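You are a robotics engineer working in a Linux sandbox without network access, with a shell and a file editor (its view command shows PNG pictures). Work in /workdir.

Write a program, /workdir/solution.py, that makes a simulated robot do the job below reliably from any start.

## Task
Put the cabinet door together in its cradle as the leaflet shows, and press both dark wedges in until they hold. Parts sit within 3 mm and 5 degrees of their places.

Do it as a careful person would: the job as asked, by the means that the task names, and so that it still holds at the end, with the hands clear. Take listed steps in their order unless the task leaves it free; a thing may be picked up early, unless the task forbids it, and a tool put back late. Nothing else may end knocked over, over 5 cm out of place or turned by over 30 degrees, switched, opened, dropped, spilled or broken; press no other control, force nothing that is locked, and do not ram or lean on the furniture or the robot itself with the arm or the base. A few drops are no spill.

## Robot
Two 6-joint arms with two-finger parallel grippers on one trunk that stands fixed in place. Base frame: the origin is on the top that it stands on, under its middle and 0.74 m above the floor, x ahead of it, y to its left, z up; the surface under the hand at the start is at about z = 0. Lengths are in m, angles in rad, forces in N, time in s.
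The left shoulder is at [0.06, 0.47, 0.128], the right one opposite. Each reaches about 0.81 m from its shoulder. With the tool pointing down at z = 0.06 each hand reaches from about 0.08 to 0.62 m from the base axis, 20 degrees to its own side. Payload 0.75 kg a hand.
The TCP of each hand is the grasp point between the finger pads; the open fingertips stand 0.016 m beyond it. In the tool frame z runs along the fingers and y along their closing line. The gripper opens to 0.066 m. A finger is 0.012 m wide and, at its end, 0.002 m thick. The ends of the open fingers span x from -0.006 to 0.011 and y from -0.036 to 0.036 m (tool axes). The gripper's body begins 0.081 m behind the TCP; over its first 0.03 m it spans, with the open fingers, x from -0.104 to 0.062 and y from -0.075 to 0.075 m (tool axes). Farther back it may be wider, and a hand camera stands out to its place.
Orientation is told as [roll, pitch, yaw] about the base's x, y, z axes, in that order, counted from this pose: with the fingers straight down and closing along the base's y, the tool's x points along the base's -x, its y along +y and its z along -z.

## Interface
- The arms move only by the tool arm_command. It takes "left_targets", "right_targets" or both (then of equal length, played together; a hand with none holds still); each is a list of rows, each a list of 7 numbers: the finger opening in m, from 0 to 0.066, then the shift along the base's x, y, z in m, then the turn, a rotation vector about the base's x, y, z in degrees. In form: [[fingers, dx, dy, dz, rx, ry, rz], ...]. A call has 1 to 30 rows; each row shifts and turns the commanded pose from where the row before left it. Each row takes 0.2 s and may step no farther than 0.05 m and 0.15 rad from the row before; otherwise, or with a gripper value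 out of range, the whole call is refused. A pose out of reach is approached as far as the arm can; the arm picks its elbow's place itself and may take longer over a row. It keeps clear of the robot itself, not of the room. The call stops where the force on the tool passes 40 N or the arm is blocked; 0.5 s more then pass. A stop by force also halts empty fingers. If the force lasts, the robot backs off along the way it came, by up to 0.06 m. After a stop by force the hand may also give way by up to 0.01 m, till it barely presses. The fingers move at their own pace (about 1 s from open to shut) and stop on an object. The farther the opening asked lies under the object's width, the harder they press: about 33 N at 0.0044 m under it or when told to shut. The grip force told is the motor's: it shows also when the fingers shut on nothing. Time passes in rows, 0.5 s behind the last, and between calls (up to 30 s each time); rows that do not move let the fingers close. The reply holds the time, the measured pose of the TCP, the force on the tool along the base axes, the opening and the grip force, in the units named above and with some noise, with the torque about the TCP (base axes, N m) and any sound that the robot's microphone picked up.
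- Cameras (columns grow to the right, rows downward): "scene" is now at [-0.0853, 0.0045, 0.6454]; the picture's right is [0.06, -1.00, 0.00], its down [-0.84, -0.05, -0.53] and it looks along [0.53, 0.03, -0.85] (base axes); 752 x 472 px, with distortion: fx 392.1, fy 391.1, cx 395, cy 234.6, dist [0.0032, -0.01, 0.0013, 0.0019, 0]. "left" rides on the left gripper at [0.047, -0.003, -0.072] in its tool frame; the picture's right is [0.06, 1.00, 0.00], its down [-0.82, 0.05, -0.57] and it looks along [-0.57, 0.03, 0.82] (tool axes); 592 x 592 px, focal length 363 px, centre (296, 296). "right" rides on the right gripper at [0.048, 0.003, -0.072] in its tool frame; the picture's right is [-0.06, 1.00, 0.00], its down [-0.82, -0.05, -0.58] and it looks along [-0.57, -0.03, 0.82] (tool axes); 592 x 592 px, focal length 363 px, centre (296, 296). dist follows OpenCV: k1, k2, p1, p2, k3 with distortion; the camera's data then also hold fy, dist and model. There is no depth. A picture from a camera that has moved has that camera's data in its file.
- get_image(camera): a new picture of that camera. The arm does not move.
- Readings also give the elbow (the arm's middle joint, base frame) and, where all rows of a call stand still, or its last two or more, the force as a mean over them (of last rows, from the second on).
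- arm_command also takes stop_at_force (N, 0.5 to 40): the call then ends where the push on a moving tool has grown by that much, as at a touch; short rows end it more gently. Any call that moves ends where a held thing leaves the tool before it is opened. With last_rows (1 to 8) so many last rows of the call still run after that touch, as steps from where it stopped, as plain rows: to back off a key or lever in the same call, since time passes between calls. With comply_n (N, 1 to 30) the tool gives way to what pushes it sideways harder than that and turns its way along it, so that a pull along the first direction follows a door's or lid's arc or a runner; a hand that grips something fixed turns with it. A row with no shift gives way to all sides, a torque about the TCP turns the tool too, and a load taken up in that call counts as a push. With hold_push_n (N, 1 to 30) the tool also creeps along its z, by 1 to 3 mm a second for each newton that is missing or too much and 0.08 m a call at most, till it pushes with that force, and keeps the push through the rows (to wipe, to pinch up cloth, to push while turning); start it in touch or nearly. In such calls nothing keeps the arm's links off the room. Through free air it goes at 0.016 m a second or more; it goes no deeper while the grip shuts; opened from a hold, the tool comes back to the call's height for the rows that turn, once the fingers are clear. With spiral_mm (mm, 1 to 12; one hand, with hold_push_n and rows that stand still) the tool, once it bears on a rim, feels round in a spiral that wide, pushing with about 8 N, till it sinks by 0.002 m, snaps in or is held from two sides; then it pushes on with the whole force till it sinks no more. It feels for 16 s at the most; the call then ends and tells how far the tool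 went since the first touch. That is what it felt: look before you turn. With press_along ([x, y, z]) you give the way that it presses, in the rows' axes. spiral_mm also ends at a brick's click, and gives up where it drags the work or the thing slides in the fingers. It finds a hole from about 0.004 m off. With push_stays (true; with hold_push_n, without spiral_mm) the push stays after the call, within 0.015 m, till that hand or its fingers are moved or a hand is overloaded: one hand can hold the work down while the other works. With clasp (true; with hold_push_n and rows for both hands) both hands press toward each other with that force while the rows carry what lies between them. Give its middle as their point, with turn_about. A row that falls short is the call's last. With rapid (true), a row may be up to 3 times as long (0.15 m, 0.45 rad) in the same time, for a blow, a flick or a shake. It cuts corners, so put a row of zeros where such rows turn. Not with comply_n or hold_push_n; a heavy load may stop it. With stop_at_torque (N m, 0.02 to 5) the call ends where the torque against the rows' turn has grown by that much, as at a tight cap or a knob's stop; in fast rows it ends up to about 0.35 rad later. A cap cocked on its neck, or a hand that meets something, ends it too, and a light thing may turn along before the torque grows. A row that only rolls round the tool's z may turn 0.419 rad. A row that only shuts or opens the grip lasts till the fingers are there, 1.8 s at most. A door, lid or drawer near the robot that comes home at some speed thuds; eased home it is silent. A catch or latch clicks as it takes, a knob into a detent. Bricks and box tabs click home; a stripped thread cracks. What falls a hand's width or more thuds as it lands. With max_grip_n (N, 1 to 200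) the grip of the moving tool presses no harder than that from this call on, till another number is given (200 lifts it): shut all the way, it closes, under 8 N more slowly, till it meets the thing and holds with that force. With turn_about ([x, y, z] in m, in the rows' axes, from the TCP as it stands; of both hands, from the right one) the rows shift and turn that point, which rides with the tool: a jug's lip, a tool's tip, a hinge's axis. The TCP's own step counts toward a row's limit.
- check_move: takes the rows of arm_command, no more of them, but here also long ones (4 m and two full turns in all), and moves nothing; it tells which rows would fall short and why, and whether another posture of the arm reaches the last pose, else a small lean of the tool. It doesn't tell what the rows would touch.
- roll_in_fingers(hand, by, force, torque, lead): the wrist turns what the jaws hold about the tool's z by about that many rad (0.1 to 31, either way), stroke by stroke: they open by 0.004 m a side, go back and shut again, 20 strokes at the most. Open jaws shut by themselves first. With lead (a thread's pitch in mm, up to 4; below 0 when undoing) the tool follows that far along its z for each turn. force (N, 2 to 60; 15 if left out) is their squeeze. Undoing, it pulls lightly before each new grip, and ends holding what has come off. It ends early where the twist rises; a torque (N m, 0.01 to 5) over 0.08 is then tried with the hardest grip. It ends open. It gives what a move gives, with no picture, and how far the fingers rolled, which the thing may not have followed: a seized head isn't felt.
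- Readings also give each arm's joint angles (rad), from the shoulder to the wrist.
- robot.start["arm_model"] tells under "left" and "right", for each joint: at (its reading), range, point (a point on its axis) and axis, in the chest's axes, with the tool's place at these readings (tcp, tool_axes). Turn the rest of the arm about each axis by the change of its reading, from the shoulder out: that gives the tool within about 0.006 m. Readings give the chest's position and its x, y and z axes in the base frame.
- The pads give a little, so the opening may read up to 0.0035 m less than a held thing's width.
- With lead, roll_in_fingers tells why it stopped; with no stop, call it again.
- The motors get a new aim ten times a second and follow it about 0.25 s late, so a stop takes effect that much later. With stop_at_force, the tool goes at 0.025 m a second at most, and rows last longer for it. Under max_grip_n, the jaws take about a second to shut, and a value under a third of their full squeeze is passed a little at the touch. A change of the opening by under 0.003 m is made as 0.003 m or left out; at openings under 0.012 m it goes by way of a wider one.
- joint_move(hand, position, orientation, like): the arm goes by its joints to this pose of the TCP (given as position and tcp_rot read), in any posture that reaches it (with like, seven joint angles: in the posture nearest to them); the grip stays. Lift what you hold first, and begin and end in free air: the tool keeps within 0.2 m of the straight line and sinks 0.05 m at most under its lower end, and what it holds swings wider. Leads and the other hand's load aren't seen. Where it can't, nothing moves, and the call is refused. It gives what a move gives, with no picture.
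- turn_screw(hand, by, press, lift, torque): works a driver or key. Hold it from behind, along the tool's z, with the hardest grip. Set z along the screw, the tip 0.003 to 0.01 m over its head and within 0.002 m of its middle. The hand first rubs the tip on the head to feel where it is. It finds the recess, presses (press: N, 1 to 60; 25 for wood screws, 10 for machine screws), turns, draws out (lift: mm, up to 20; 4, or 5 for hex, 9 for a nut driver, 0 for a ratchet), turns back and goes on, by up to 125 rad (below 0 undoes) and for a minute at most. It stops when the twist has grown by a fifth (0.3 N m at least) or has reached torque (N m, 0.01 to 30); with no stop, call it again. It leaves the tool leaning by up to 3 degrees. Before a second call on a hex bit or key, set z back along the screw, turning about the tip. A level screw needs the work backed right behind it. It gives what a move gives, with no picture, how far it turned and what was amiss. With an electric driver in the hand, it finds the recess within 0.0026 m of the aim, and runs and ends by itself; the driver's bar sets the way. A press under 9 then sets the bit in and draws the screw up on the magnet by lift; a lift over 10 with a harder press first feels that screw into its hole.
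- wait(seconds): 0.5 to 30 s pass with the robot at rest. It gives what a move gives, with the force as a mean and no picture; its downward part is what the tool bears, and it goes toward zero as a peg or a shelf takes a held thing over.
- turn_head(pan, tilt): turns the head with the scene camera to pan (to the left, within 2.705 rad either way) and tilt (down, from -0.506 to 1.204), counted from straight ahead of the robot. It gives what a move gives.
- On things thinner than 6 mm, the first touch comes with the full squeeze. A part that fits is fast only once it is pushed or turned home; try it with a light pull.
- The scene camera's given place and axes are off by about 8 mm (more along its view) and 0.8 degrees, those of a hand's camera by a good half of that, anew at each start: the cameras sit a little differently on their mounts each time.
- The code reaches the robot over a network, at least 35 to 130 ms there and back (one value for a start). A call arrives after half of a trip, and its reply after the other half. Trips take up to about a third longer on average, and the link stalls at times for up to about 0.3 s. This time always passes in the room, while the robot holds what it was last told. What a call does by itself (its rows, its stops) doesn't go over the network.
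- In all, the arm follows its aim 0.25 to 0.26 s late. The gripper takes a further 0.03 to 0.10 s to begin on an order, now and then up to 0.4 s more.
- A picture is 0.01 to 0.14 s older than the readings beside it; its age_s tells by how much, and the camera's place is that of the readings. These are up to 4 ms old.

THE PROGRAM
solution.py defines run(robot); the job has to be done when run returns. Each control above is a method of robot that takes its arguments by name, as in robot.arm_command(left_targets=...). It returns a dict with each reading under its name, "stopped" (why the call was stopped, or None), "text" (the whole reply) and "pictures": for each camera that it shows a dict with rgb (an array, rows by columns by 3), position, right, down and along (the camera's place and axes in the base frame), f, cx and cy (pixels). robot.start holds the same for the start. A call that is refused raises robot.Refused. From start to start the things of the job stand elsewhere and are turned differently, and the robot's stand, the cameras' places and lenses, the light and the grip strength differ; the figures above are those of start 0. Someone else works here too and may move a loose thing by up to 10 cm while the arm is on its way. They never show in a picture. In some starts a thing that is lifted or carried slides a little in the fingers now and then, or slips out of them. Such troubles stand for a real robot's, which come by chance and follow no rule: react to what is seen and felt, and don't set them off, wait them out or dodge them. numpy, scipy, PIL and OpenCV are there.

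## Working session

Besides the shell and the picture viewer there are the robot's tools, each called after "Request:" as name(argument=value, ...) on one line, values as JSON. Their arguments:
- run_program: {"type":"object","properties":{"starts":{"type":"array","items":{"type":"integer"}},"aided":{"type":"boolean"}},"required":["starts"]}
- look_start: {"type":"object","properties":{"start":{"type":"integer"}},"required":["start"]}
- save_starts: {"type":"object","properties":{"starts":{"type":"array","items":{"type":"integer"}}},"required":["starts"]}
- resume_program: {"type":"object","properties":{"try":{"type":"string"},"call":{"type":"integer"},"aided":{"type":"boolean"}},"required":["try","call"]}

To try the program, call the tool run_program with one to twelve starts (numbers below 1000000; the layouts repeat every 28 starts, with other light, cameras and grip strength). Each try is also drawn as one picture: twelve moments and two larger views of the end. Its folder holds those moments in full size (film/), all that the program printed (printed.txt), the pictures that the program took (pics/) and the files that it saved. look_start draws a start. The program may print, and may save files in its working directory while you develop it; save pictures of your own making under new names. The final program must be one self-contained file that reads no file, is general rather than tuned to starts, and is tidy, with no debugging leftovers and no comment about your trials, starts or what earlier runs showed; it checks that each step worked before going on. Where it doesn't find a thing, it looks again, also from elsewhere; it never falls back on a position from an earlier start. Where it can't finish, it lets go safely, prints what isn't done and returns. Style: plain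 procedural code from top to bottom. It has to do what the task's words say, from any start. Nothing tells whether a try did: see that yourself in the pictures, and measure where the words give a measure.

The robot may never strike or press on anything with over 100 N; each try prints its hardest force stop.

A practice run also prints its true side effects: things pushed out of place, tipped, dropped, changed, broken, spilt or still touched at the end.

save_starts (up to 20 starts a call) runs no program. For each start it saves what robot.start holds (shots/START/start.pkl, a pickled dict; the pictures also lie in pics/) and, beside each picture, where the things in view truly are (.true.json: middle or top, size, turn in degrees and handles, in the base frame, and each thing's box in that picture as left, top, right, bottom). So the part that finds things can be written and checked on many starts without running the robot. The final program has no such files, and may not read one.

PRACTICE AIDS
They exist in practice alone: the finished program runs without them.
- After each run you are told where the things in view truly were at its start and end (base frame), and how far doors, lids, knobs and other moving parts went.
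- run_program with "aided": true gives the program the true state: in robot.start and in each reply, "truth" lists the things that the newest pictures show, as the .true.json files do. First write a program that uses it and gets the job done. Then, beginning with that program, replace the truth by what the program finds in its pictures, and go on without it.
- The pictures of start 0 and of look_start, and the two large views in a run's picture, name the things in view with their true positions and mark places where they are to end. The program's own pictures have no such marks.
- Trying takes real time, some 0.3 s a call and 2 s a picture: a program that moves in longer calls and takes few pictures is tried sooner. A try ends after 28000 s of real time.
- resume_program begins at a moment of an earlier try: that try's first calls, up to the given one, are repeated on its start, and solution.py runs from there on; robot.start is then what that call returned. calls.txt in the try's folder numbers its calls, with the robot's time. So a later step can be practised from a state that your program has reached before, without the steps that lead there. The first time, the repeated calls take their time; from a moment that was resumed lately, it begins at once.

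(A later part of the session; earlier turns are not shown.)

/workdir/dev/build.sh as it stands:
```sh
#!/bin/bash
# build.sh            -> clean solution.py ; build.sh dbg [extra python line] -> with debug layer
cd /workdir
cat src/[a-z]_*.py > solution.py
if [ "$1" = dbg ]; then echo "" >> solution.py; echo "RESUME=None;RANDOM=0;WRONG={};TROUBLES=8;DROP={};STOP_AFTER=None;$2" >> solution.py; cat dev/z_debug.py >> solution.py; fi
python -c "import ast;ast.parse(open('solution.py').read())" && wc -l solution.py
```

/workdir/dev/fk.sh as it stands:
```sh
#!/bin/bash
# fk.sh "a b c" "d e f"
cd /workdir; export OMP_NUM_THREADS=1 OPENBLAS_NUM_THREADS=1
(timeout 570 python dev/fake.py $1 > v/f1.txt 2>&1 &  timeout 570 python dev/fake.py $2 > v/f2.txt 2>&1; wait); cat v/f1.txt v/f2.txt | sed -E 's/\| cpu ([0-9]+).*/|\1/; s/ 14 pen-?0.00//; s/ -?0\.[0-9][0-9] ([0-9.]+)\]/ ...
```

```bash
cd /workdir; export OMP_NUM_THREADS=1 OPENBLAS_NUM_THREADS=1; grep -n "watch" dev/fake.py | cut -c1-220; sed -i -E 's/def watch\(job,arm,name,frame,points,keep_off=\(\)\)/def watch(job,arm,name,frame,points,keep_off=(),earlier=())/; s/def watch\(([a-z,]+),k=\(\)\)/def watch(\1,k=(),e=())/' dev/fake.py;  dev/fk.sh "3 9" "24 27" 2>&1 | tail -5
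```

```text
98:_watch=watch
99:def watch(job,arm,name,frame,points,keep):
100:    v=_watch(job,arm,name,frame,points,keep);points=apply(frame,points)
102:    elif VERB: print('   watch from',(v[0]['pose'][:3,3]-points.mean(0)).round(2))
    _put(job,arm,plan)
    ~~~~^^^^^^^^^^^^^^
  File "/workdir/src/i_job.py", line 160, in put
    views = watch(job, watcher, name, planned, fit["tips"], swept, views)
TypeError: watch() takes 6 positional arguments but 7 were given
```

```bash
cd /workdir; export OMP_NUM_THREADS=1 OPENBLAS_NUM_THREADS=1; sed -i 's/^def watch(job,arm,name,frame,points,keep):/def watch(job,arm,name,frame,points,*keep):/; s/v=_watch(job,arm,name,frame,points,keep);/v=_watch(job,arm,name,frame,points,*keep);/' dev/fake.py;  dev/fk.sh "3 9" "24 27" 2>&1 | tail -5; dev/build.sh dbg "TROUBLES=16;RANDOM=2"; cp -r src v/src_027
```

```text
3 [ 0.265 -0.02 ] 14 pen-0.24 L(0.9) <19 R> [mid 0.0] R(0.6) [end 0.1] L(0.5) <14 R> [end 0.3] R(0.2) [pan 0.0] v6 R(1.7) <13 L> [pan 0.0] v4 R(0.0) [upp 0.0] R(0.3) [wed 0.0] v6 R(0.7) [wed 0.0] v4 |49
9 [0.315 0.03 ] 14 pen-3.23 L(0.1) [mid 0.1] L(0.6) [end 0.1] L(1.8) <16 R> [end 0.0] R(0.5) [pan 0.2] v14 R(1.7) <13 L> [pan 0.0] v4 L(0.0) [upp 0.0] R(0.3) [wed 0.0] v6 L(1.0) [wed 0.0] v4 R(0.3) [wed 0.0] v6 |51
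24 [ 0.265 -0.07 ] 13 pen-0.00 L(0.1) [end 0.4] L(0.5) <11 R> [end 0.0] R(0.5) [mid 0.1] R(0.2) [pan 0.0] v10 R(1.5) [pan 1.2] v20 R(0.0) [upp 0.0] R(0.3) [wed 0.0] v6 R(0.4) [wed 0.0] v4 |52
27 [0.315 0.03 ] L(0.1) <15 R> [end 0.0] L(0.5) [end 0.1] {drag [0.08 0.03 0.  ]} L(0.5) [mid 0.1] R(0.5) [pan 0.2] v14 R(1.7) <13 L> [pan 0.0] v4 L(0.0) [upp 0.0] R(0.3) [wed 0.0] v6 L(0.9) [wed 0.0] v4 R(0.3) [wed 0.0] v6 |78
2701 solution.py
```

```bash
cd /workdir; grep -n "pen" dev/fake.py | cut -c1-260
```

```text
2:exec(open('/workdir/dev/lib.py').read())
8:            for t in json.load(open(f))['things']: out[t['name'],tuple(np.round(t['centre'],2))]=t
11:        if not any(u['name']==t['name'] and length(np.subtract(u['centre'],t['centre']))<.01 for u in o): o.append(t)
19:        if 'rail' in t['name']: rails.append(t)
25:        def pen(T):
27:        T=max(cands,key=pen);th[f'rail {n}']=dict(kind='rail',pose=T,state='loose',true=t['name'],pen=pen(T))
32:        s.start=pickle.load(open(f'/workdir/shots/{st}/start.pkl','rb'));s.n=0;s.t=0;s.next_width=0
68:    if FB[0]%8==1: OUT.append('o%s'%np.abs(unit(views[0]['pose'][:3,3]-start[:3,3])@start[:3,:2]).round(1))
74:    job['robot'].next_width=0;b=job['things'][n]['pose'][:3,3];_drag(job,n);OUT.append('{drag %s}'%(job['things'][n]['pose'][:3,3]-b).round(2))
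79:    OUT.append('%s%s'%(plan['arm']['hand'][0].upper(),'(%.1f)'%plan['cost'] if 'cost' in plan else '>'))
80:    if VERB: print('   grasp',name,plan['arm']['hand'],desc(plan['grasp']),'toolz',(job['things'][name]['pose']@plan['grasp'])[:3,2].round(2),'open %.3f'%plan['arm']['opening'])
84:    OUT.append('[%s %.2f %.1f]'%(job['things'][arm['held']]['kind'][:3],(inverse(job['jig'])@plan['seat'])[1,3],plan['cost']))
89:    OUT.append('<%.0f'%(1000*hands_apart(p['grasp'][None],p['width'],inverse(g['grip']),g['width'])[0]));_ho(job,g,p)
93:    if r>0: OUT.append('v%.0f'%(r*1000))
97:    n=arm['held'];_sd(job,arm);OUT.append('{down %s %s}'%(n,job['things'][n]['pose'][:3,3].round(2)))
101:    if not v: OUT.append('NOVIEW')
128:        if not persist(job,build_door,26): OUT.append('FAIL')
129:    except RuntimeError as e: OUT.append('FAIL %s'%e)
130:    print(st,job['jig'][:2,3],len(job['things']),'pen%.2f'%min(t.get('pen',0) for t in job['things'].values()),' '.join(OUT),'| cpu %.0f calls %d pics %d t %.0f'%(time.time()-t0,R.n,NP[0],R.t),flush=True)
```

```bash
cd /workdir; head -c 1500 solution.py; echo; tail -n 60 solution.py; ls runs | tail -n 15
```

```text
"""Puts the cabinet door together in its cradle and presses the two wedges in.

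The cradle and the racks are found first. Every later picture is fitted to
their edges, which calibrates both arms as the work goes on. Each part is then
found, picked up, measured in the hand, handed over where that gives a better
hold, steered into its place and checked there.

Poses are 4 x 4 matrices in the base frame. A part's own axes are x through
its thickness, y along the door and z upward, as it sits in the finished door.
"""
import itertools

import cv2
import numpy as np
from scipy.spatial import ConvexHull
from scipy.spatial.transform import Rotation

HANDS = ("left", "right")
OTHER = {"left": "right", "right": "left"}
OPEN = 0.066


# ---------------------------------------------------------------- poses

def rotation(vector):
    return cv2.Rodrigues(np.asarray(vector, float))[0]


def pose(axes=np.eye(3), place=(0, 0, 0)):
    """A pose, or an array of poses for an array of axes."""
    result = np.zeros(np.shape(axes)[:-2] + (4, 4))
    result[..., :3, :3], result[..., :3, 3], result[..., 3, 3] = axes, place, 1
    return result


def shift(x=0.0, y=0.0, z=0.0):
    return pose(place=(x, y, z))


def turn(x=0.0, y=0.0, z=0.0):
    return pose(rotation((x, y, z)))


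def inverse(frame):
    return pose(frame[:3, :3].T, -frame[:3, :3].T @ frame[:3, 3])


def apply(frame, points):
    return np.asarray(points) @ frame[:3, :3].T + frame[:3, 3]


def nudged(frame, change):
    """The fr
    return r
traced('wiggle',lambda j,a,t,h,r:'%.1f'%(h*1000),lambda r,j,a,t,*x:height_of(t)*1000)
def press(job,arm,p,f):
    b=tool_of(arm);_press(job,arm,p,f);log('press [%.0f]'%f,'moved',mm(difference(tool_of(arm),b)),'F',arm['force'].round(0),'off',((apply(tool_of(arm),FINGERTIP)-apply(p,FINGERTIP))*1000).round(1))
_build=build_door
class Done(Exception): pass
def build_door(job):
    checkpoint('fit')
    if STOP_AFTER and seated(job['things'][STOP_AFTER]): raise Done
    try: return _build(job)
    except RuntimeError as e:
        DB['troubles']=DB.get('troubles',0)+1;log('TROUBLE',e)
        if DB['troubles']>TROUBLES: print('stop:',e);raise Done
        raise
def truth_near(T):
    t=min(DB['truth'] or [],key=lambda t:length(t['centre']-T[:3,3]),default=None)
    return t and 'truth %s %s tilt %.0f yaw %.0f'%(t['name'],np.round((t['centre']-T[:3,3])*1000,1),t['tilt'],t['yaw'])
traced('find',lambda *a:'',lambda r,*a:r and truth_near(r['pose']))
traced('feel_down',after=lambda r,job,arm,*a:apply(tool_of(arm),FINGERTIP)*1000)
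traced('recall',lambda job,n,v:n,lambda r,job,n,v:r and job['things'][n]['state'])
traced('drag',lambda job,n:n);traced('scoop',lambda job,n,p:'%s %s %s cost %.1f open %.3f'%(n,p['arm']['hand'],desc(p['grasp']),p['cost'],p['opening']),lambda r,job,n,p:p['arm']['width'])
def drop_now(job):
    arm=[a for a in job['arms'].values() if a['held']][0];log('TEST DROP');arm['opening']=.066
    try: send(job,arm,[arm['aim']])
    except RuntimeError: pass
    n=arm['held']
    if n: arm['held']=None;job['things'][n].update(state='lost',tumbled=True)
    raise RuntimeError('test drop')
_pick=pick
def pick(job,name,plan):
    _pick(job,name,plan)
    if name in DROP:
        d=DROP.pop(name);arm=plan['arm']
        steer(job,arm,shift(z=d[2])@tool_of(arm));steer(job,arm,shift(*d[:2])@tool_of(arm)@turn(x=d[3]));drop_now(job)
import os
START=int(os.getcwd().split('start')[-1]) if 'start' in os.getcwd() else 0
if RANDOM:
    _r=np.random.default_rng(START);PLAN={n:(_r.uniform(2,11) if _r.random()<.85 else _r.uniform(11,30)) for n in _r.choice(sum(STEPS,[]),min(RANDOM,8),replace=False,p=np.array([1,1,1,2,2,3,2,2])/14)}
    if RANDOM==9: PLAN={n:_r.uniform(2,11) for n in STEPS[3]}
    log('PLAN',PLAN);_close,_swing,_send=close_on,swing,send
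    def close_on(job,name,plan):
        _close(job,name,plan)
        if name in PLAN: DB['drop']=(name,DB['clock']+PLAN.pop(name)-.5)
    def due(arm,ahead): return arm['held'] and DB.get('drop') and DB['drop'][0]==arm['held'] and DB['clock']+ahead>=DB['drop'][1]
    def swing(job,arm,goal,splits=0):
        if due(arm,3):
            DB['drop']=None;_swing(job,arm,arm['joints']+_r.uniform(.1,1)*(goal-arm['joints']));drop_now(job)
        return _swing(job,arm,goal,splits)
    def send(job,arm,aims):
        if due(arm,0): DB['drop']=None;drop_now(job)
        return _send(job,arm,aims)
if START in WRONG:
    RACKS.update({1:{'panel rack':(-0.1,-0.42)},2:{'wedge block':(-.1,.25)},3:{'panel rack':(0.2,0.3),'wedge block':(-.1,.25),'rail rack':(0.2,-.35)}}[WRONG[START]]);JIG.update(RACKS)
traced('plan_tweeze',lambda j,n:n,lambda r,*a:r and 'w%.0f o%.0f cost %.1f'%(r['width']*1000,r['opening']*1000,r['cost']))
traced('pass_rim',lambda j,a,w,r:r,lambda r,*a:r)
def run(robot):
    try: _run(Wrap(robot))
    except Done: pass
    except Exception: traceback.print_exc(file=LOG);print(traceback.format_exc()[-600:])
    checkpoint('end');log('end');print('calls',DB['n'],'clock %.0f real %.0f cpu %.0f'%(DB['clock'],time.time()-DB['t0'],time.process_time()))
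025_start139
025_start140
025_start141
026_start142
026_start143
026_start144
026_start145
026_start146
026_start147
026_start148
026_start149
026_start150
026_start151
026_start152
026_start153
```

Request:
run_program(starts=[154,155,156,157,158,159,160,161,162,163,164,165])

```text
start 154: the program ran to its end; ended at 1036 s after 830 calls; force stops 0; side effects: door rail1 was dropped, not set down; door high was dropped, not set down; picture: runs/027_start154/film.png
truly, at the start (base frame, m): upper stile middle [0.207, -0.11, 0.023], turned -79.0 degrees; end rail middle [0.517, 0.148, 0.01], turned -95.0 degrees; middle rail middle [0.224, 0.3, 0.01], turned -89.0 degrees; end rail middle [0.402, 0.004, 0.01], turned -15.0 degrees; raised panel middle [0.334, -0.4, 0.074], turned -90.0 degrees; raised panel middle [0.398, -0.4, 0.074], turned -90.0 degrees; dark wedge middle [0.25, -0.358, 0.028], turned -90.0 degrees; dark wedge middle [0.25, -0.402, 0.028], turned -90.0 degrees
truly, at the end (base frame, m): upper stile middle [0.126, 0.055, 0.023], turned 130.0 degrees; end rail middle [0.315, -0.22, 0.117], turned 90.0 degrees; middle rail middle [0.315, -0.07, 0.117], turned -90.0 degrees; end rail middle [0.315, 0.081, 0.117], turned -90.0 degrees; raised panel middle [0.315, -0.146, 0.116], turned 90.0 degrees; raised panel middle [0.315, 0.004, 0.116], turned -90.0 degrees; dark wedge middle [0.25, -0.358, 0.028], turned -90.0 degrees; dark wedge middle [0.25, -0.402, 0.028], turned -90.0 degrees; door leaflet middle [0.61, -0.177, 0.133], turned -73.0 degrees
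Trouble: test drop.
Trouble: the fingers did not get hold of the rail.
Trouble: the rail has shifted.
Trouble: the rail is not where it was.
Trouble: the fingers did not get hold of the rail.
Trouble: the fingers did not get hold of the rail.
Trouble: the fingers did not get hold of the rail.
Trouble: test drop.
Trouble: the right arm did not get to its posture.
Trouble: the right arm did not get to its posture.
Trouble: the right arm did not get to its posture.
Trouble: the right arm did not get to its posture.
Trouble: the right arm did not get to its posture.
Trouble: a move was stopped: stopped (right hand): the arm was blocked; the commanded pose is now the measured one.
Trouble: the right arm did not get to its posture.
Trouble: the right arm can't follow a straight line here.
stop: the right arm did not get to its posture
calls 807 clock 1036 real 1528 cpu 170

start 155: the program ran to its end; ended at 1021 s after 938 calls; force stops 0; side effects: none; picture: runs/027_start155/film.png
truly, at the start (base frame, m): upper stile middle [0.156, 0.102, 0.023], turned -93.0 degrees; end rail middle [0.32, 0.458, 0.01], turned -139.0 degrees; middle rail middle [0.246, 0.08, 0.01], turned 171.0 degrees; end rail middle [0.588, 0.292, 0.023], turned -119.0 degrees; raised panel middle [0.334, -0.3, 0.074], turned -90.0 degrees; raised panel middle [0.398, -0.3, 0.074], turned -90.0 degrees; dark wedge middle [0.25, -0.258, 0.028], turned -90.0 degrees; dark wedge middle [0.25, -0.302, 0.028], turned -90.0 degrees; lower stile middle [0.315, 0.03, 0.035], turned -90.0 degrees; door leaflet middle [0.594, -0.099, 0.133], turned -77.0 degrees
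truly, at the end (base frame, m): upper stile middle [0.315, 0.03, 0.2], turned -90.0 degrees; end rail middle [0.315, -0.12, 0.117], turned 90.0 degrees; middle rail middle [0.315, 0.03, 0.117], turned -90.0 degrees; end rail middle [0.315, 0.18, 0.117], turned -90.0 degrees; raised panel middle [0.315, 0.104, 0.116], turned -90.0 degrees; raised panel middle [0.315, -0.045, 0.116], turned -90.0 degrees; dark wedge middle [0.315, 0.199, 0.216], turned 91.0 degrees; dark wedge middle [0.315, -0.139, 0.216], turned 88.0 degrees
Trouble: test drop.
Trouble: test drop.
The door is together and both wedges hold.
calls 935 clock 1020 real 1547 cpu 145

start 156: the program ran to its end; ended at 1133 s after 1045 calls; force stops 0; side effects: none; picture: runs/027_start156/film.png
truly, at the start (base frame, m): upper stile middle [0.198, -0.001, 0.023], turned 99.0 degrees; end rail middle [0.544, 0.323, 0.01], turned -11.0 degrees; middle rail middle [0.345, 0.402, 0.01], turned -71.0 degrees; end rail middle [0.624, 0.498, 0.01], turned 63.0 degrees; raised panel middle [0.334, -0.3, 0.074], turned -90.0 degrees; raised panel middle [0.398, -0.3, 0.074], turned -90.0 degrees; dark wedge middle [0.25, -0.258, 0.028], turned -90.0 degrees; dark wedge middle [0.25, -0.302, 0.028], turned -90.0 degrees; lower stile middle [0.315, 0.03, 0.035], turned -90.0 degrees; door leaflet middle [0.645, -0.047, 0.133], turned -92.0 degrees
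truly, at the end (base frame, m): upper stile middle [0.315, 0.031, 0.2], turned -90.0 degrees; end rail middle [0.315, -0.12, 0.117], turned 90.0 degrees; middle rail middle [0.315, 0.03, 0.117], turned -90.0 degrees; end rail middle [0.315, 0.18, 0.117], turned -90.0 degrees; raised panel middle [0.315, -0.045, 0.116], turned -90.0 degrees; raised panel middle [0.315, 0.105, 0.116], turned -90.0 degrees; dark wedge middle [0.315, 0.2, 0.216], turned -90.0 degrees; dark wedge middle [0.315, -0.139, 0.216], turned 89.0 degrees
Trouble: test drop.
Trouble: the rail slipped out of the hand.
Trouble: test drop.
The door is together and both wedges hold.
calls 1038 clock 1133 real 1755 cpu 138

start 157: the program ran to its end; ended at 1000 s after 938 calls; force stops 0; side effects: none; picture: runs/027_start157/film.png
truly, at the start (base frame, m): upper stile middle [0.245, -0.069, 0.023], turned -91.0 degrees; end rail middle [0.152, -0.08, 0.01], turned 4.0 degrees; middle rail middle [0.494, 0.222, 0.01], turned 147.0 degrees; end rail middle [0.19, 0.331, 0.01], turned 116.0 degrees; raised panel middle [0.334, -0.4, 0.074], turned -90.0 degrees; raised panel middle [0.398, -0.4, 0.074], turned -90.0 degrees; dark wedge middle [0.25, -0.358, 0.028], turned -90.0 degrees; dark wedge middle [0.25, -0.402, 0.028], turned -90.0 degrees; lower stile middle [0.315, -0.07, 0.035], turned -90.0 degrees
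truly, at the end (base frame, m): upper stile middle [0.315, -0.07, 0.2], turned -90.0 degrees; end rail middle [0.315, 0.08, 0.117], turned -90.0 degrees; middle rail middle [0.315, -0.07, 0.117], turned 90.0 degrees; end rail middle [0.315, -0.219, 0.117], turned 90.0 degrees; raised panel middle [0.315, 0.006, 0.116], turned -90.0 degrees; raised panel middle [0.315, -0.144, 0.116], turned -90.0 degrees; dark wedge middle [0.315, -0.239, 0.216], turned 89.0 degrees; dark wedge middle [0.315, 0.099, 0.216], turned -90.0 degrees
Trouble: test drop.
Trouble: test drop.
The door is together and both wedges hold.
calls 926 clock 1000 real 1498 cpu 136

start 158: the program ran to its end; ended at 1028 s after 936 calls; force stops 0; side effects: none; picture: runs/027_start158/film.png
truly, at the start (base frame, m): upper stile middle [0.107, 0.049, 0.023], turned -95.0 degrees; end rail middle [0.501, 0.352, 0.01], turned 173.0 degrees; middle rail middle [0.202, 0.005, 0.01], turned -6.0 degrees; end rail middle [0.389, 0.472, 0.023], turned 98.0 degrees; raised panel middle [0.334, -0.3, 0.074], turned -90.0 degrees; raised panel middle [0.398, -0.3, 0.074], turned -90.0 degrees; dark wedge middle [0.25, -0.258, 0.028], turned -90.0 degrees; dark wedge middle [0.25, -0.302, 0.028], turned -90.0 degrees; lower stile middle [0.315, 0.03, 0.035], turned -90.0 degrees; door leaflet middle [0.681, 0.094, 0.133], turned -94.0 degrees
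truly, at the end (base frame, m): upper stile middle [0.315, 0.03, 0.2], turned -90.0 degrees; end rail middle [0.315, 0.18, 0.117], turned -90.0 degrees; middle rail middle [0.315, 0.03, 0.117], turned -90.0 degrees; end rail middle [0.315, -0.12, 0.117], turned 90.0 degrees; raised panel middle [0.315, -0.044, 0.116], turned -90.0 degrees; raised panel middle [0.315, 0.104, 0.116], turned -90.0 degrees; dark wedge middle [0.315, 0.199, 0.216], turned -90.0 degrees; dark wedge middle [0.315, -0.139, 0.216], turned -89.0 degrees
Trouble: test drop.
Trouble: test drop.
The door is together and both wedges hold.
calls 933 clock 1028 real 1654 cpu 127

start 159: the program ran to its end; ended at 1209 s after 1112 calls; force stops 1, the hardest at 48 N; side effects: none; picture: runs/027_start159/film.png
truly, at the start (base frame, m): upper stile middle [0.232, 0.028, 0.023], turned -92.0 degrees; end rail middle [0.471, 0.112, 0.01], turned 24.0 degrees; middle rail middle [0.471, 0.2, 0.02], turned -114.0 degrees; end rail middle [0.127, 0.017, 0.01], turned 179.0 degrees; raised panel middle [0.334, -0.35, 0.074], turned -90.0 degrees; raised panel middle [0.398, -0.35, 0.074], turned -90.0 degrees; dark wedge middle [0.25, -0.308, 0.028], turned -90.0 degrees; dark wedge middle [0.25, -0.352, 0.028], turned -90.0 degrees; lower stile middle [0.315, -0.02, 0.035], turned -90.0 degrees; door leaflet middle [0.69, -0.033, 0.133], turned -89.0 degrees
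truly, at the end (base frame, m): upper stile middle [0.315, -0.019, 0.2], turned 90.0 degrees; end rail middle [0.315, -0.17, 0.117], turned 90.0 degrees; middle rail middle [0.315, -0.02, 0.117], turned -90.0 degrees; end rail middle [0.315, 0.131, 0.117], turned -90.0 degrees; raised panel middle [0.315, -0.095, 0.116], turned -90.0 degrees; raised panel middle [0.315, 0.055, 0.116], turned -90.0 degrees; dark wedge middle [0.315, 0.15, 0.216], turned 92.0 degrees; dark wedge middle [0.315, -0.188, 0.216], turned 90.0 degrees
Trouble: test drop.
Trouble: the panel has turned too far in the hand.
Trouble: the upper stile slipped out of the hand.
Trouble: test drop.
Trouble: a move was stopped: stopped in row 1 (right hand): the force on the tool passed its limit at 48 N (the readings are from after the stop); the commanded pose is now the measured one.
The door is together and both wedges hold.
calls 1103 clock 1209 real 1829 cpu 152

start 160: the program ran to its end; ended at 1331 s after 1123 calls; force stops 0; side effects: none; picture: runs/027_start160/film.png
truly, at the start (base frame, m): upper stile middle [0.192, 0.03, 0.023], turned -90.0 degrees; end rail middle [0.093, 0.079, 0.01], turned 3.0 degrees; middle rail middle [0.296, 0.455, 0.01], turned 58.0 degrees; end rail middle [0.403, 0.191, 0.01], turned -29.0 degrees; raised panel middle [0.284, -0.3, 0.074], turned -90.0 degrees; raised panel middle [0.348, -0.3, 0.074], turned -90.0 degrees; dark wedge middle [0.2, -0.258, 0.028], turned -90.0 degrees; dark wedge middle [0.2, -0.302, 0.028], turned -90.0 degrees; lower stile middle [0.265, 0.03, 0.035], turned -90.0 degrees; door leaflet middle [0.627, -0.058, 0.133], turned -86.0 degrees
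truly, at the end (base frame, m): upper stile middle [0.265, 0.03, 0.2], turned 90.0 degrees; end rail middle [0.265, -0.12, 0.117], turned 90.0 degrees; middle rail middle [0.265, 0.03, 0.117], turned 90.0 degrees; end rail middle [0.265, 0.18, 0.117], turned -90.0 degrees; raised panel middle [0.265, 0.105, 0.116], turned -90.0 degrees; raised panel middle [0.265, -0.045, 0.116], turned 90.0 degrees; dark wedge middle [0.265, 0.199, 0.216], turned 91.0 degrees; dark wedge middle [0.265, -0.139, 0.216], turned 90.0 degrees
Trouble: test drop.
Trouble: the rail slipped out of the hand.
Trouble: test drop.
Trouble: the panel is not where it was.
Trouble: the upper stile has shifted.
The door is together and both wedges hold.
calls 1114 clock 1331 real 2004 cpu 171

start 161: the program ran to its end; ended at 1138 s after 1003 calls; force stops 0; side effects: none; picture: runs/027_start161/film.png
truly, at the start (base frame, m): upper stile middle [0.176, 0.057, 0.023], turned 79.0 degrees; end rail middle [0.446, 0.398, 0.01], turned -102.0 degrees; middle rail middle [0.435, 0.212, 0.01], turned 156.0 degrees; end rail middle [0.445, -0.067, 0.01], turned 163.0 degrees; raised panel middle [0.334, -0.3, 0.074], turned -90.0 degrees; raised panel middle [0.398, -0.3, 0.074], turned -90.0 degrees; dark wedge middle [0.25, -0.258, 0.028], turned -90.0 degrees; dark wedge middle [0.25, -0.302, 0.028], turned -90.0 degrees; lower stile middle [0.315, 0.03, 0.035], turned -90.0 degrees; door leaflet middle [0.641, 0.16, 0.133], turned -93.0 degrees
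truly, at the end (base frame, m): upper stile middle [0.315, 0.03, 0.2], turned -90.0 degrees; end rail middle [0.315, 0.18, 0.117], turned -90.0 degrees; middle rail middle [0.315, 0.03, 0.117], turned 90.0 degrees; end rail middle [0.315, -0.12, 0.117], turned 90.0 degrees; raised panel middle [0.315, -0.044, 0.116], turned -90.0 degrees; raised panel middle [0.315, 0.106, 0.116], turned 90.0 degrees; dark wedge middle [0.315, -0.139, 0.216], turned -91.0 degrees; dark wedge middle [0.315, 0.199, 0.216], turned 91.0 degrees
Trouble: test drop.
Trouble: test drop.
The door is together and both wedges hold.
calls 997 clock 1138 real 1734 cpu 167

start 162: the program ran to its end; ended at 1653 s after 1434 calls; force stops 0; side effects: none; picture: runs/027_start162/film.png
truly, at the start (base frame, m): upper stile middle [0.474, -0.108, 0.023], turned 117.0 degrees; end rail middle [0.125, 0.315, 0.01], turned 110.0 degrees; middle rail middle [0.533, 0.206, 0.01], turned -3.0 degrees; end rail middle [0.301, 0.127, 0.073], turned -179.0 degrees; raised panel middle [0.334, -0.4, 0.074], turned -90.0 degrees; raised panel middle [0.398, -0.4, 0.074], turned -90.0 degrees; dark wedge middle [0.25, -0.358, 0.028], turned -90.0 degrees; dark wedge middle [0.25, -0.402, 0.028], turned -90.0 degrees; lower stile middle [0.315, -0.071, 0.035], turned -90.0 degrees; door leaflet middle [0.684, -0.07, 0.133], turned -90.0 degrees
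truly, at the end (base frame, m): upper stile middle [0.315, -0.07, 0.2], turned 90.0 degrees; end rail middle [0.315, 0.08, 0.117], turned -90.0 degrees; middle rail middle [0.315, -0.07, 0.117], turned -90.0 degrees; end rail middle [0.315, -0.22, 0.117], turned 90.0 degrees; raised panel middle [0.315, 0.005, 0.116], turned -90.0 degrees; raised panel middle [0.315, -0.145, 0.116], turned -90.0 degrees; dark wedge middle [0.315, -0.239, 0.216], turned 90.0 degrees; dark wedge middle [0.315, 0.099, 0.216], turned -91.0 degrees
Trouble: test drop.
Trouble: test drop.
Trouble: the panel has turned too far in the hand.
Trouble: the panel has shifted.
Trouble: the panel has shifted.
Trouble: the panel has turned too far in the hand.
Trouble: the panel is not where it was.
Trouble: the wedge has shifted.
The door is together and both wedges hold.
calls 1420 clock 1652 real 2726 cpu 238

start 163: the program ran to its end; ended at 1151 s after 999 calls; force stops 0; side effects: none; picture: runs/027_start163/film.png
truly, at the start (base frame, m): upper stile middle [0.378, 0.068, 0.023], turned -107.0 degrees; end rail middle [0.013, 0.119, 0.01], turned 105.0 degrees; middle rail middle [0.392, 0.345, 0.01], turned -25.0 degrees; end rail middle [0.128, 0.167, 0.017], turned 12.0 degrees; raised panel middle [0.234, -0.3, 0.074], turned -90.0 degrees; raised panel middle [0.298, -0.3, 0.074], turned -90.0 degrees; dark wedge middle [0.15, -0.258, 0.028], turned -90.0 degrees; dark wedge middle [0.15, -0.302, 0.028], turned -90.0 degrees; lower stile middle [0.215, 0.03, 0.035], turned -90.0 degrees; door leaflet middle [0.582, -0.004, 0.133], turned -89.0 degrees
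truly, at the end (base frame, m): upper stile middle [0.215, 0.03, 0.2], turned 90.0 degrees; end rail middle [0.215, -0.12, 0.117], turned 90.0 degrees; middle rail middle [0.215, 0.03, 0.117], turned 90.0 degrees; end rail middle [0.215, 0.18, 0.117], turned -90.0 degrees; raised panel middle [0.215, -0.045, 0.116], turned -90.0 degrees; raised panel middle [0.215, 0.104, 0.116], turned 90.0 degrees; dark wedge middle [0.215, -0.139, 0.216], turned -90.0 degrees; dark wedge middle [0.215, 0.199, 0.216], turned 89.0 degrees
Trouble: test drop.
Trouble: test drop.
The door is together and both wedges hold.
calls 988 clock 1151 real 1803 cpu 174

start 164: the program ran to its end; ended at 1273 s after 1164 calls; force stops 0; side effects: door panel0 was dropped, not set down; door rail2 was dropped, not set down; picture: runs/027_start164/film.png
truly, at the start (base frame, m): upper stile middle [0.412, -0.113, 0.023], turned 109.0 degrees; end rail middle [0.329, 0.378, 0.01], turned 176.0 degrees; middle rail middle [0.123, -0.121, 0.01], turned -153.0 degrees; end rail middle [0.166, 0.123, 0.034], turned 100.0 degrees; raised panel middle [0.284, -0.4, 0.074], turned -90.0 degrees; raised panel middle [0.348, -0.4, 0.074], turned -90.0 degrees; dark wedge middle [0.2, -0.358, 0.028], turned -90.0 degrees; dark wedge middle [0.2, -0.402, 0.028], turned -90.0 degrees; lower stile middle [0.265, -0.07, 0.035], turned -90.0 degrees
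truly, at the end (base frame, m): upper stile middle [0.265, -0.071, 0.2], turned 90.0 degrees; end rail middle [0.265, 0.079, 0.117], turned -90.0 degrees; middle rail middle [0.265, -0.07, 0.117], turned -90.0 degrees; end rail middle [0.265, -0.22, 0.117], turned 90.0 degrees; raised panel middle [0.264, 0.005, 0.116], turned -90.0 degrees; raised panel middle [0.265, -0.145, 0.116], turned 90.0 degrees; dark wedge middle [0.265, -0.24, 0.216], turned 91.0 degrees; dark wedge middle [0.264, 0.098, 0.216], turned 90.0 degrees
Trouble: test drop.
Trouble: the rail has shifted.
Trouble: test drop.
Trouble: the panel slipped out of the hand.
Trouble: the panel slipped out of the hand.
Trouble: the panel slipped out of the hand.
Trouble: the panel is not where it was.
Trouble: the panel is not where it was.
The door is together and both wedges hold.
calls 1160 clock 1273 real 1886 cpu 169

start 165: the program ran to its end; ended at 1064 s after 943 calls; force stops 0; side effects: none; picture: runs/027_start165/film.png
truly, at the start (base frame, m): upper stile middle [0.147, 0.115, 0.023], turned 107.0 degrees; end rail middle [0.521, 0.3, 0.01], turned 47.0 degrees; middle rail middle [0.444, 0.054, 0.01], turned 151.0 degrees; end rail middle [0.39, 0.475, 0.01], turned -96.0 degrees; raised panel middle [0.334, -0.3, 0.074], turned -90.0 degrees; raised panel middle [0.398, -0.3, 0.074], turned -90.0 degrees; dark wedge middle [0.25, -0.258, 0.028], turned -90.0 degrees; dark wedge middle [0.25, -0.302, 0.028], turned -90.0 degrees; lower stile middle [0.315, 0.03, 0.035], turned -90.0 degrees; door leaflet middle [0.602, -0.07, 0.133], turned -98.0 degrees
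truly, at the end (base frame, m): upper stile middle [0.315, 0.029, 0.2], turned -90.0 degrees; end rail middle [0.315, -0.121, 0.117], turned 90.0 degrees; middle rail middle [0.315, 0.029, 0.117], turned 90.0 degrees; end rail middle [0.315, 0.179, 0.117], turned -90.0 degrees; raised panel middle [0.315, -0.045, 0.116], turned -90.0 degrees; raised panel middle [0.315, 0.105, 0.116], turned -90.0 degrees; dark wedge middle [0.314, 0.198, 0.216], turned -90.0 degrees; dark wedge middle [0.315, -0.14, 0.216], turned 90.0 degrees
Trouble: test drop.
Trouble: test drop.
The door is together and both wedges hold.
calls 937 clock 1064 real 1606 cpu 134
```

```bash
cd /workdir; cat dev/lg.sh dev/lc.sh; grep -n "TROUBLE\|TEST DROP" runs/027_start154/log.txt
```

```text
#!/bin/bash
# lg.sh RUN from to [all]
f=/workdir/runs/$1/log.txt
if [ -n "$4" ]; then awk -v a=$2 -v b=$3 '$1>=a && $1<=b' $f | cut -c1-210; else awk -v a=${2:-0} -v b=${3:-99999} '$1>=a && $1<=b' $f | grep -vE "^ *[0-9]+ +[0-9.]+ +(steer|snap|edge|settle|groove_c|close_on|deliver|check_placed|lower|REFUSED|-> [0-9.]+$)" | sed -E 's/^ *([0-9]+) +[0-9.]+ +/\1 /' | cut -c1-200; fi
#!/bin/bash
# lc.sh RUN from to : very compact log
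/workdir/dev/lg.sh $1 $2 $3 | grep -vE "recall|-> None|-> False|find $|press|pass_rim|-> True" | sed -E 's/ moved \[[^]]*\]//; s/ +/ /g; s/refit/rf/; s/take_one.*/take/' | cut -c1-${4:-130}
79:  83  122.6   TEST DROP
81:  84  123.8  TROUBLE test drop
105: 114  165.3  TROUBLE the fingers did not get hold of the rail
178: 194  265.8  TROUBLE the rail has shifted
185: 204  281.1  TROUBLE the rail is not where it was
295: 335  434.9  TROUBLE the fingers did not get hold of the rail
310: 351  455.3  TROUBLE the fingers did not get hold of the rail
352: 402  538.5  TROUBLE the fingers did not get hold of the rail
655: 723  893.3    TEST DROP
656: 724  894.8  TROUBLE test drop
697: 778  966.9  TROUBLE the right arm did not get to its posture
702: 785  977.4  TROUBLE the right arm did not get to its posture
704: 787  981.4  TROUBLE the right arm did not get to its posture
709: 791  992.6  TROUBLE the right arm did not get to its posture
715: 796 1008.5  TROUBLE the right arm did not get to its posture
719: 797 1015.2  TROUBLE a move was stopped: stopped (right hand): the arm was blocked; the commanded pose is now the measured one
726: 804 1032.2  TROUBLE the right arm did not get to its posture
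729: 805 1033.4  TROUBLE the right arm can't follow a straight line here
730: 807 1036.4  TROUBLE the right arm did not get to its posture
```

View /workdir/runs/027_start154/film.png

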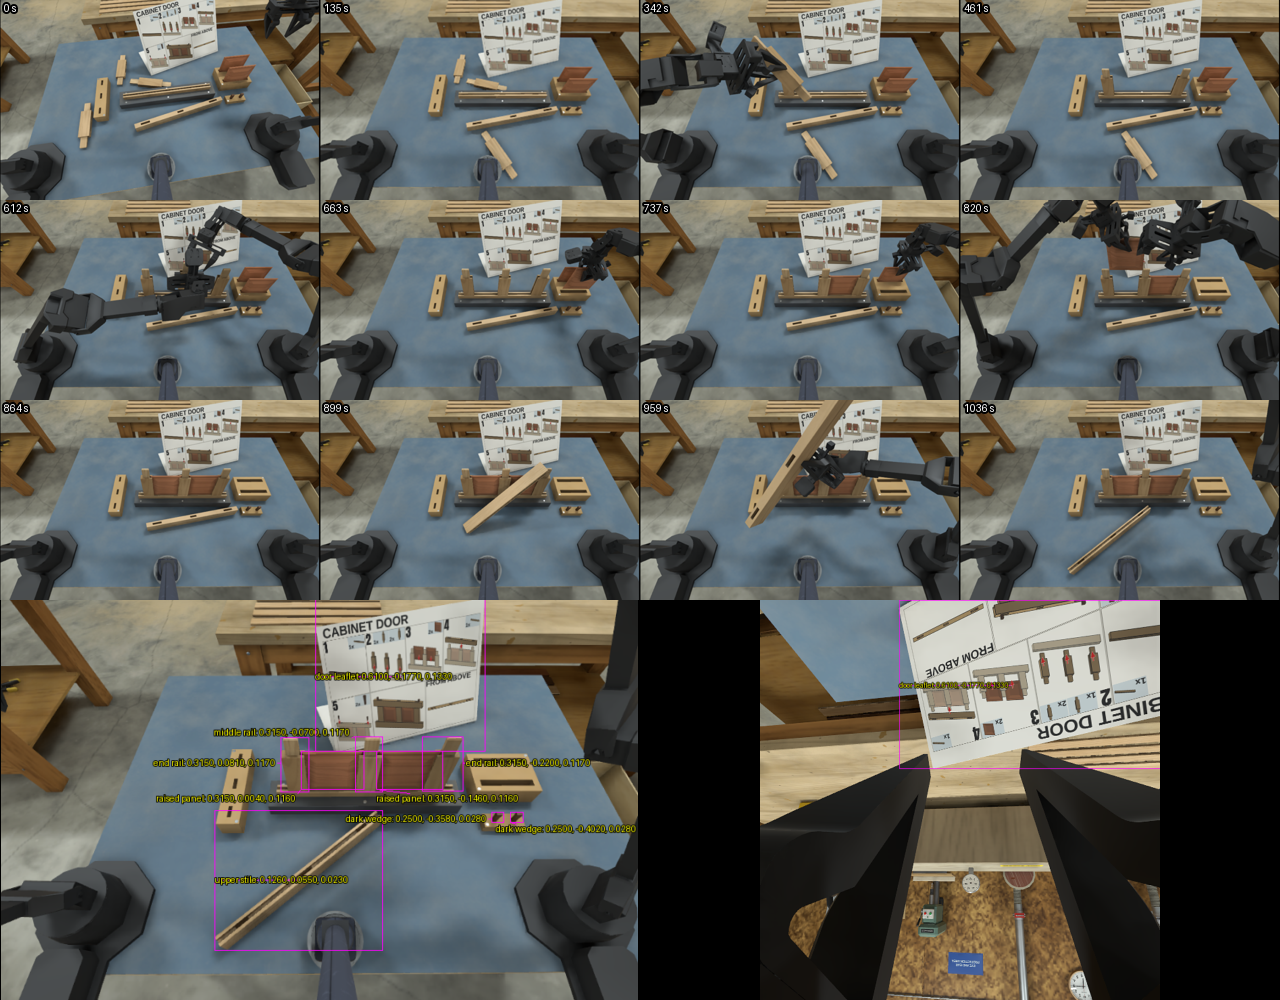

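```bash
cd /workdir; dev/lg.sh 027_start154 720 810 a; sed -n 770,812p runs/027_start154/calls.txt | cut -c1-330
```

```text
 723  893.3    TEST DROP
 724  894.8  TROUBLE test drop
 728  899.3  snap scene s0.87 n218 [-0.0 -0.0 0.0|-0.0 -0.0 -0.0] 
 733  905.0  snap left s0.60 n208 [0.0 -0.1 0.0|-0.0 0.0 -0.0] 
 739  912.7  snap right s0.62 n180 [0.2 0.3 0.0|0.0 -0.0 0.0] 
 741  916.2  recall upper stile
 741  916.2   -> False
 741  916.2  find 
 741  916.2   find upper stile
 741  916.2    -> score 0.94 s0.80 w0.53 n203 [250.38 -55.54 119.07]
 741  916.2   -> None
 743  920.7  snap scene s0.93 n204 [-0.0 -0.0 -0.0|0.0 -0.0 -0.0] 
 743  920.7  take_one ['upper stile']
 743  920.7   pick upper stile right clx ap[0. 0. 1.] pin[  0   0 -12] cost 1.6
 750  932.1    snap scene s0.93 n204 [-0.0 -0.0 -0.0|-0.0 -0.0 0.0] 
 751  932.1    snap right s0.37 n40 [-0.0 -0.0 0.2|0.0 -0.0 -0.0] UNFIT
 751  932.1    refit upper stile 1 750:s0.82 w0.47 n48 751:s0.74 w0.69 n28 moved [-0.1 -0.7 0.6|-0.0 -0.1 0.1] seat [-74.2 10.8 -79.8|-45.4 77.8 -5.6]
 751  932.1    close_on 
 751  932.1     settle 
 752  933.7      steer r [12.0 5.0 -3.4|-0.6 -0.1 0.3] miss [0.6 0.2 -0.1|0.1 0.1 0.0] F [ 1. -2.  2.]
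 753  934.7      edge [[0.6, 0.2, -0.1]] -> [[0.2, 1.8, -1.0]] F [ 0. -1.  1.]
 753  934.7      -> 2.1
 754  935.5     steer r [8.7 2.8 1.0|-0.2 -0.3 -0.1] miss [1.3 -0.3 -1.9|-0.1 0.1 -0.1] F [-0. -1. -0.]
 755  936.5     steer r [7.6 4.9 1.9|0.1 -0.1 0.1] miss [0.2 -0.9 -1.8|-0.2 -0.0 -0.1] F [-0. -2.  1.]
 756  937.6     steer r [8.7 5.5 1.8|0.2 0.0 0.1] miss [-0.0 0.7 -1.1|-0.5 -0.2 0.1] F [-0. -3.  1.]
 756  937.6     settle 
 757  938.6      edge [[-0.0, 0.7, -1.1]] -> [[0.6, 0.8, 0.2]] F [-1. -2. -0.]
 758  939.6      edge [[0.6, 0.8, 0.2]] -> [[0.0, 0.5, 0.5]] F [ 1. -0.  1.]
 759  940.7      edge [[0.0, 0.5, 0.5]] -> [[0.3, -0.7, -0.2]] F [ 1. -2.  0.]
 759  940.7      -> 0.8
 761  943.0     -> width 0.0196
 762  945.0    steer r [0.0 0.0 65.0|0.0 0.0 0.0] miss [0.1 -1.1 -4.3|-0.4 0.6 -0.1] F [-0.  0. -4.]
 764  946.1    snap scene s0.95 n159 [-0.0 0.0 -0.0|-0.0 -0.0 0.0] 
 765  946.1    snap right s0.00 n0 [0.0 0.0 0.0|0.0 0.0 0.0] UNFIT
 765  946.1    refit upper stile 1 764:s0.73 w0.44 n59 765:s0.55 w0.64 n8 moved [1.0 -0.6 0.6|0.0 0.4 -0.3] seat [-73.5 9.9 -19.1|-45.5 78.6 -6.1]
 765  946.1  deliver 
 767  951.3   REFUSED joint_move it found no way there; nothing moved
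 770  955.2   REFUSED joint_move it found no way there; nothing moved
 774  959.0   snap scene s0.91 n155 [0.0 -0.0 -0.0|0.0 -0.0 -0.0] 
 774  959.0   refit upper stile 1 774:s0.88 w0.71 n66 moved [-0.1 0.6 -2.4|-0.6 -0.5 0.1] seat [-166.8 91.2 224.6|34.6 -54.5 -131.5]
 774  959.0   groove_contrast 
 774  959.0    -> 0.0034208298
 778  966.9  TROUBLE the right arm did not get to its posture
 778  966.9  deliver 
 779  968.9   REFUSED joint_move it found no way there; nothing moved
 781  971.4   REFUSED joint_move it found no way there; nothing moved
 783  974.6   REFUSED joint_move it found no way there; nothing moved
 785  977.4  TROUBLE the right arm did not get to its posture
 785  977.4  deliver 
 787  981.4  TROUBLE the right arm did not get to its posture
 787  981.4  deliver 
 787  981.4   REFUSED joint_move it found no way there; nothing moved
 787  981.4   REFUSED joint_move it found no way there; nothing moved
 787  981.4   REFUSED joint_move it found no way there; nothing moved
 791  992.6  TROUBLE the right arm did not get to its posture
 791  992.6  deliver 
 791  992.6   set_down 
 791  992.6    REFUSED joint_move it found no way there; nothing moved
 791  992.6    REFUSED joint_move it found no way there; nothing moved
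 791  992.6    REFUSED joint_move it found no way there; nothing moved
 796 1008.5  TROUBLE the right arm did not get to its posture
 796 1008.5  deliver 
 796 1008.5   set_down 
 797 1015.2    STOPPED joint_move stopped (right hand): the arm was blocked; the commanded pose is now the measured one
 797 1015.2  TROUBLE a move was stopped: stopped (right hand): the arm was blocked; the commanded pose is now the measured one
 799 1016.4  snap scene s0.91 n104 [-0.0 0.0 0.0|-0.0 0.0 0.0] 
 800 1016.4  snap right s0.00 n0 [0.0 0.0 0.0|0.0 0.0 0.0] UNFIT
 800 1016.4  refit upper stile 1 799:s0.71 w0.59 n35 800:s0.76 w0.58 n52 moved [0.2 -0.1 -0.6|-1.1 -2.2 -0.2] seat [-321.1 240.6 -17.4|80.9 -115.0 -59.6]
 800 1016.4  deliver 
 800 1016.4   set_down 
 800 1016.4    REFUSED joint_move it found no way there; nothing moved
 804 1032.2  TROUBLE the right arm did not get to its posture
 804 1032.2  deliver 
 805 1033.4   TEXT heard: thud
 805 1033.4  TROUBLE the right arm can't follow a straight line here
 807 1036.4  TROUBLE the right arm did not get to its posture
 807 1036.4  end
770 955.2 s joint_move
771 956.6 s joint_move
772 957.9 s joint_move
773 959.0 s wait
774 959.1 s get_image
775 961.3 s joint_move
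776 962.8 s joint_move
777 964.8 s joint_move
778 966.9 s joint_move
779 968.9 s joint_move
780 970.1 s joint_move
781 971.4 s joint_move
782 973.0 s joint_move
783 974.6 s joint_move
784 975.8 s joint_move
785 977.4 s joint_move
786 979.6 s joint_move
787 981.4 s joint_move
788 988.2 s arm_command
789 989.3 s joint_move
790 990.9 s joint_move
791 992.6 s joint_move
792 1003.1 s arm_command
793 1004.0 s joint_move
794 1005.1 s joint_move
795 1006.8 s joint_move
796 1008.5 s joint_move
797 1015.2 s joint_move
798 1016.4 s wait
799 1016.5 s get_image
800 1016.7 s get_image
801 1028.1 s joint_move
802 1029.4 s joint_move
803 1031.0 s joint_move
804 1032.2 s joint_move
805 1033.4 s arm_command
806 1034.9 s joint_move
807 1036.4 s joint_move
```

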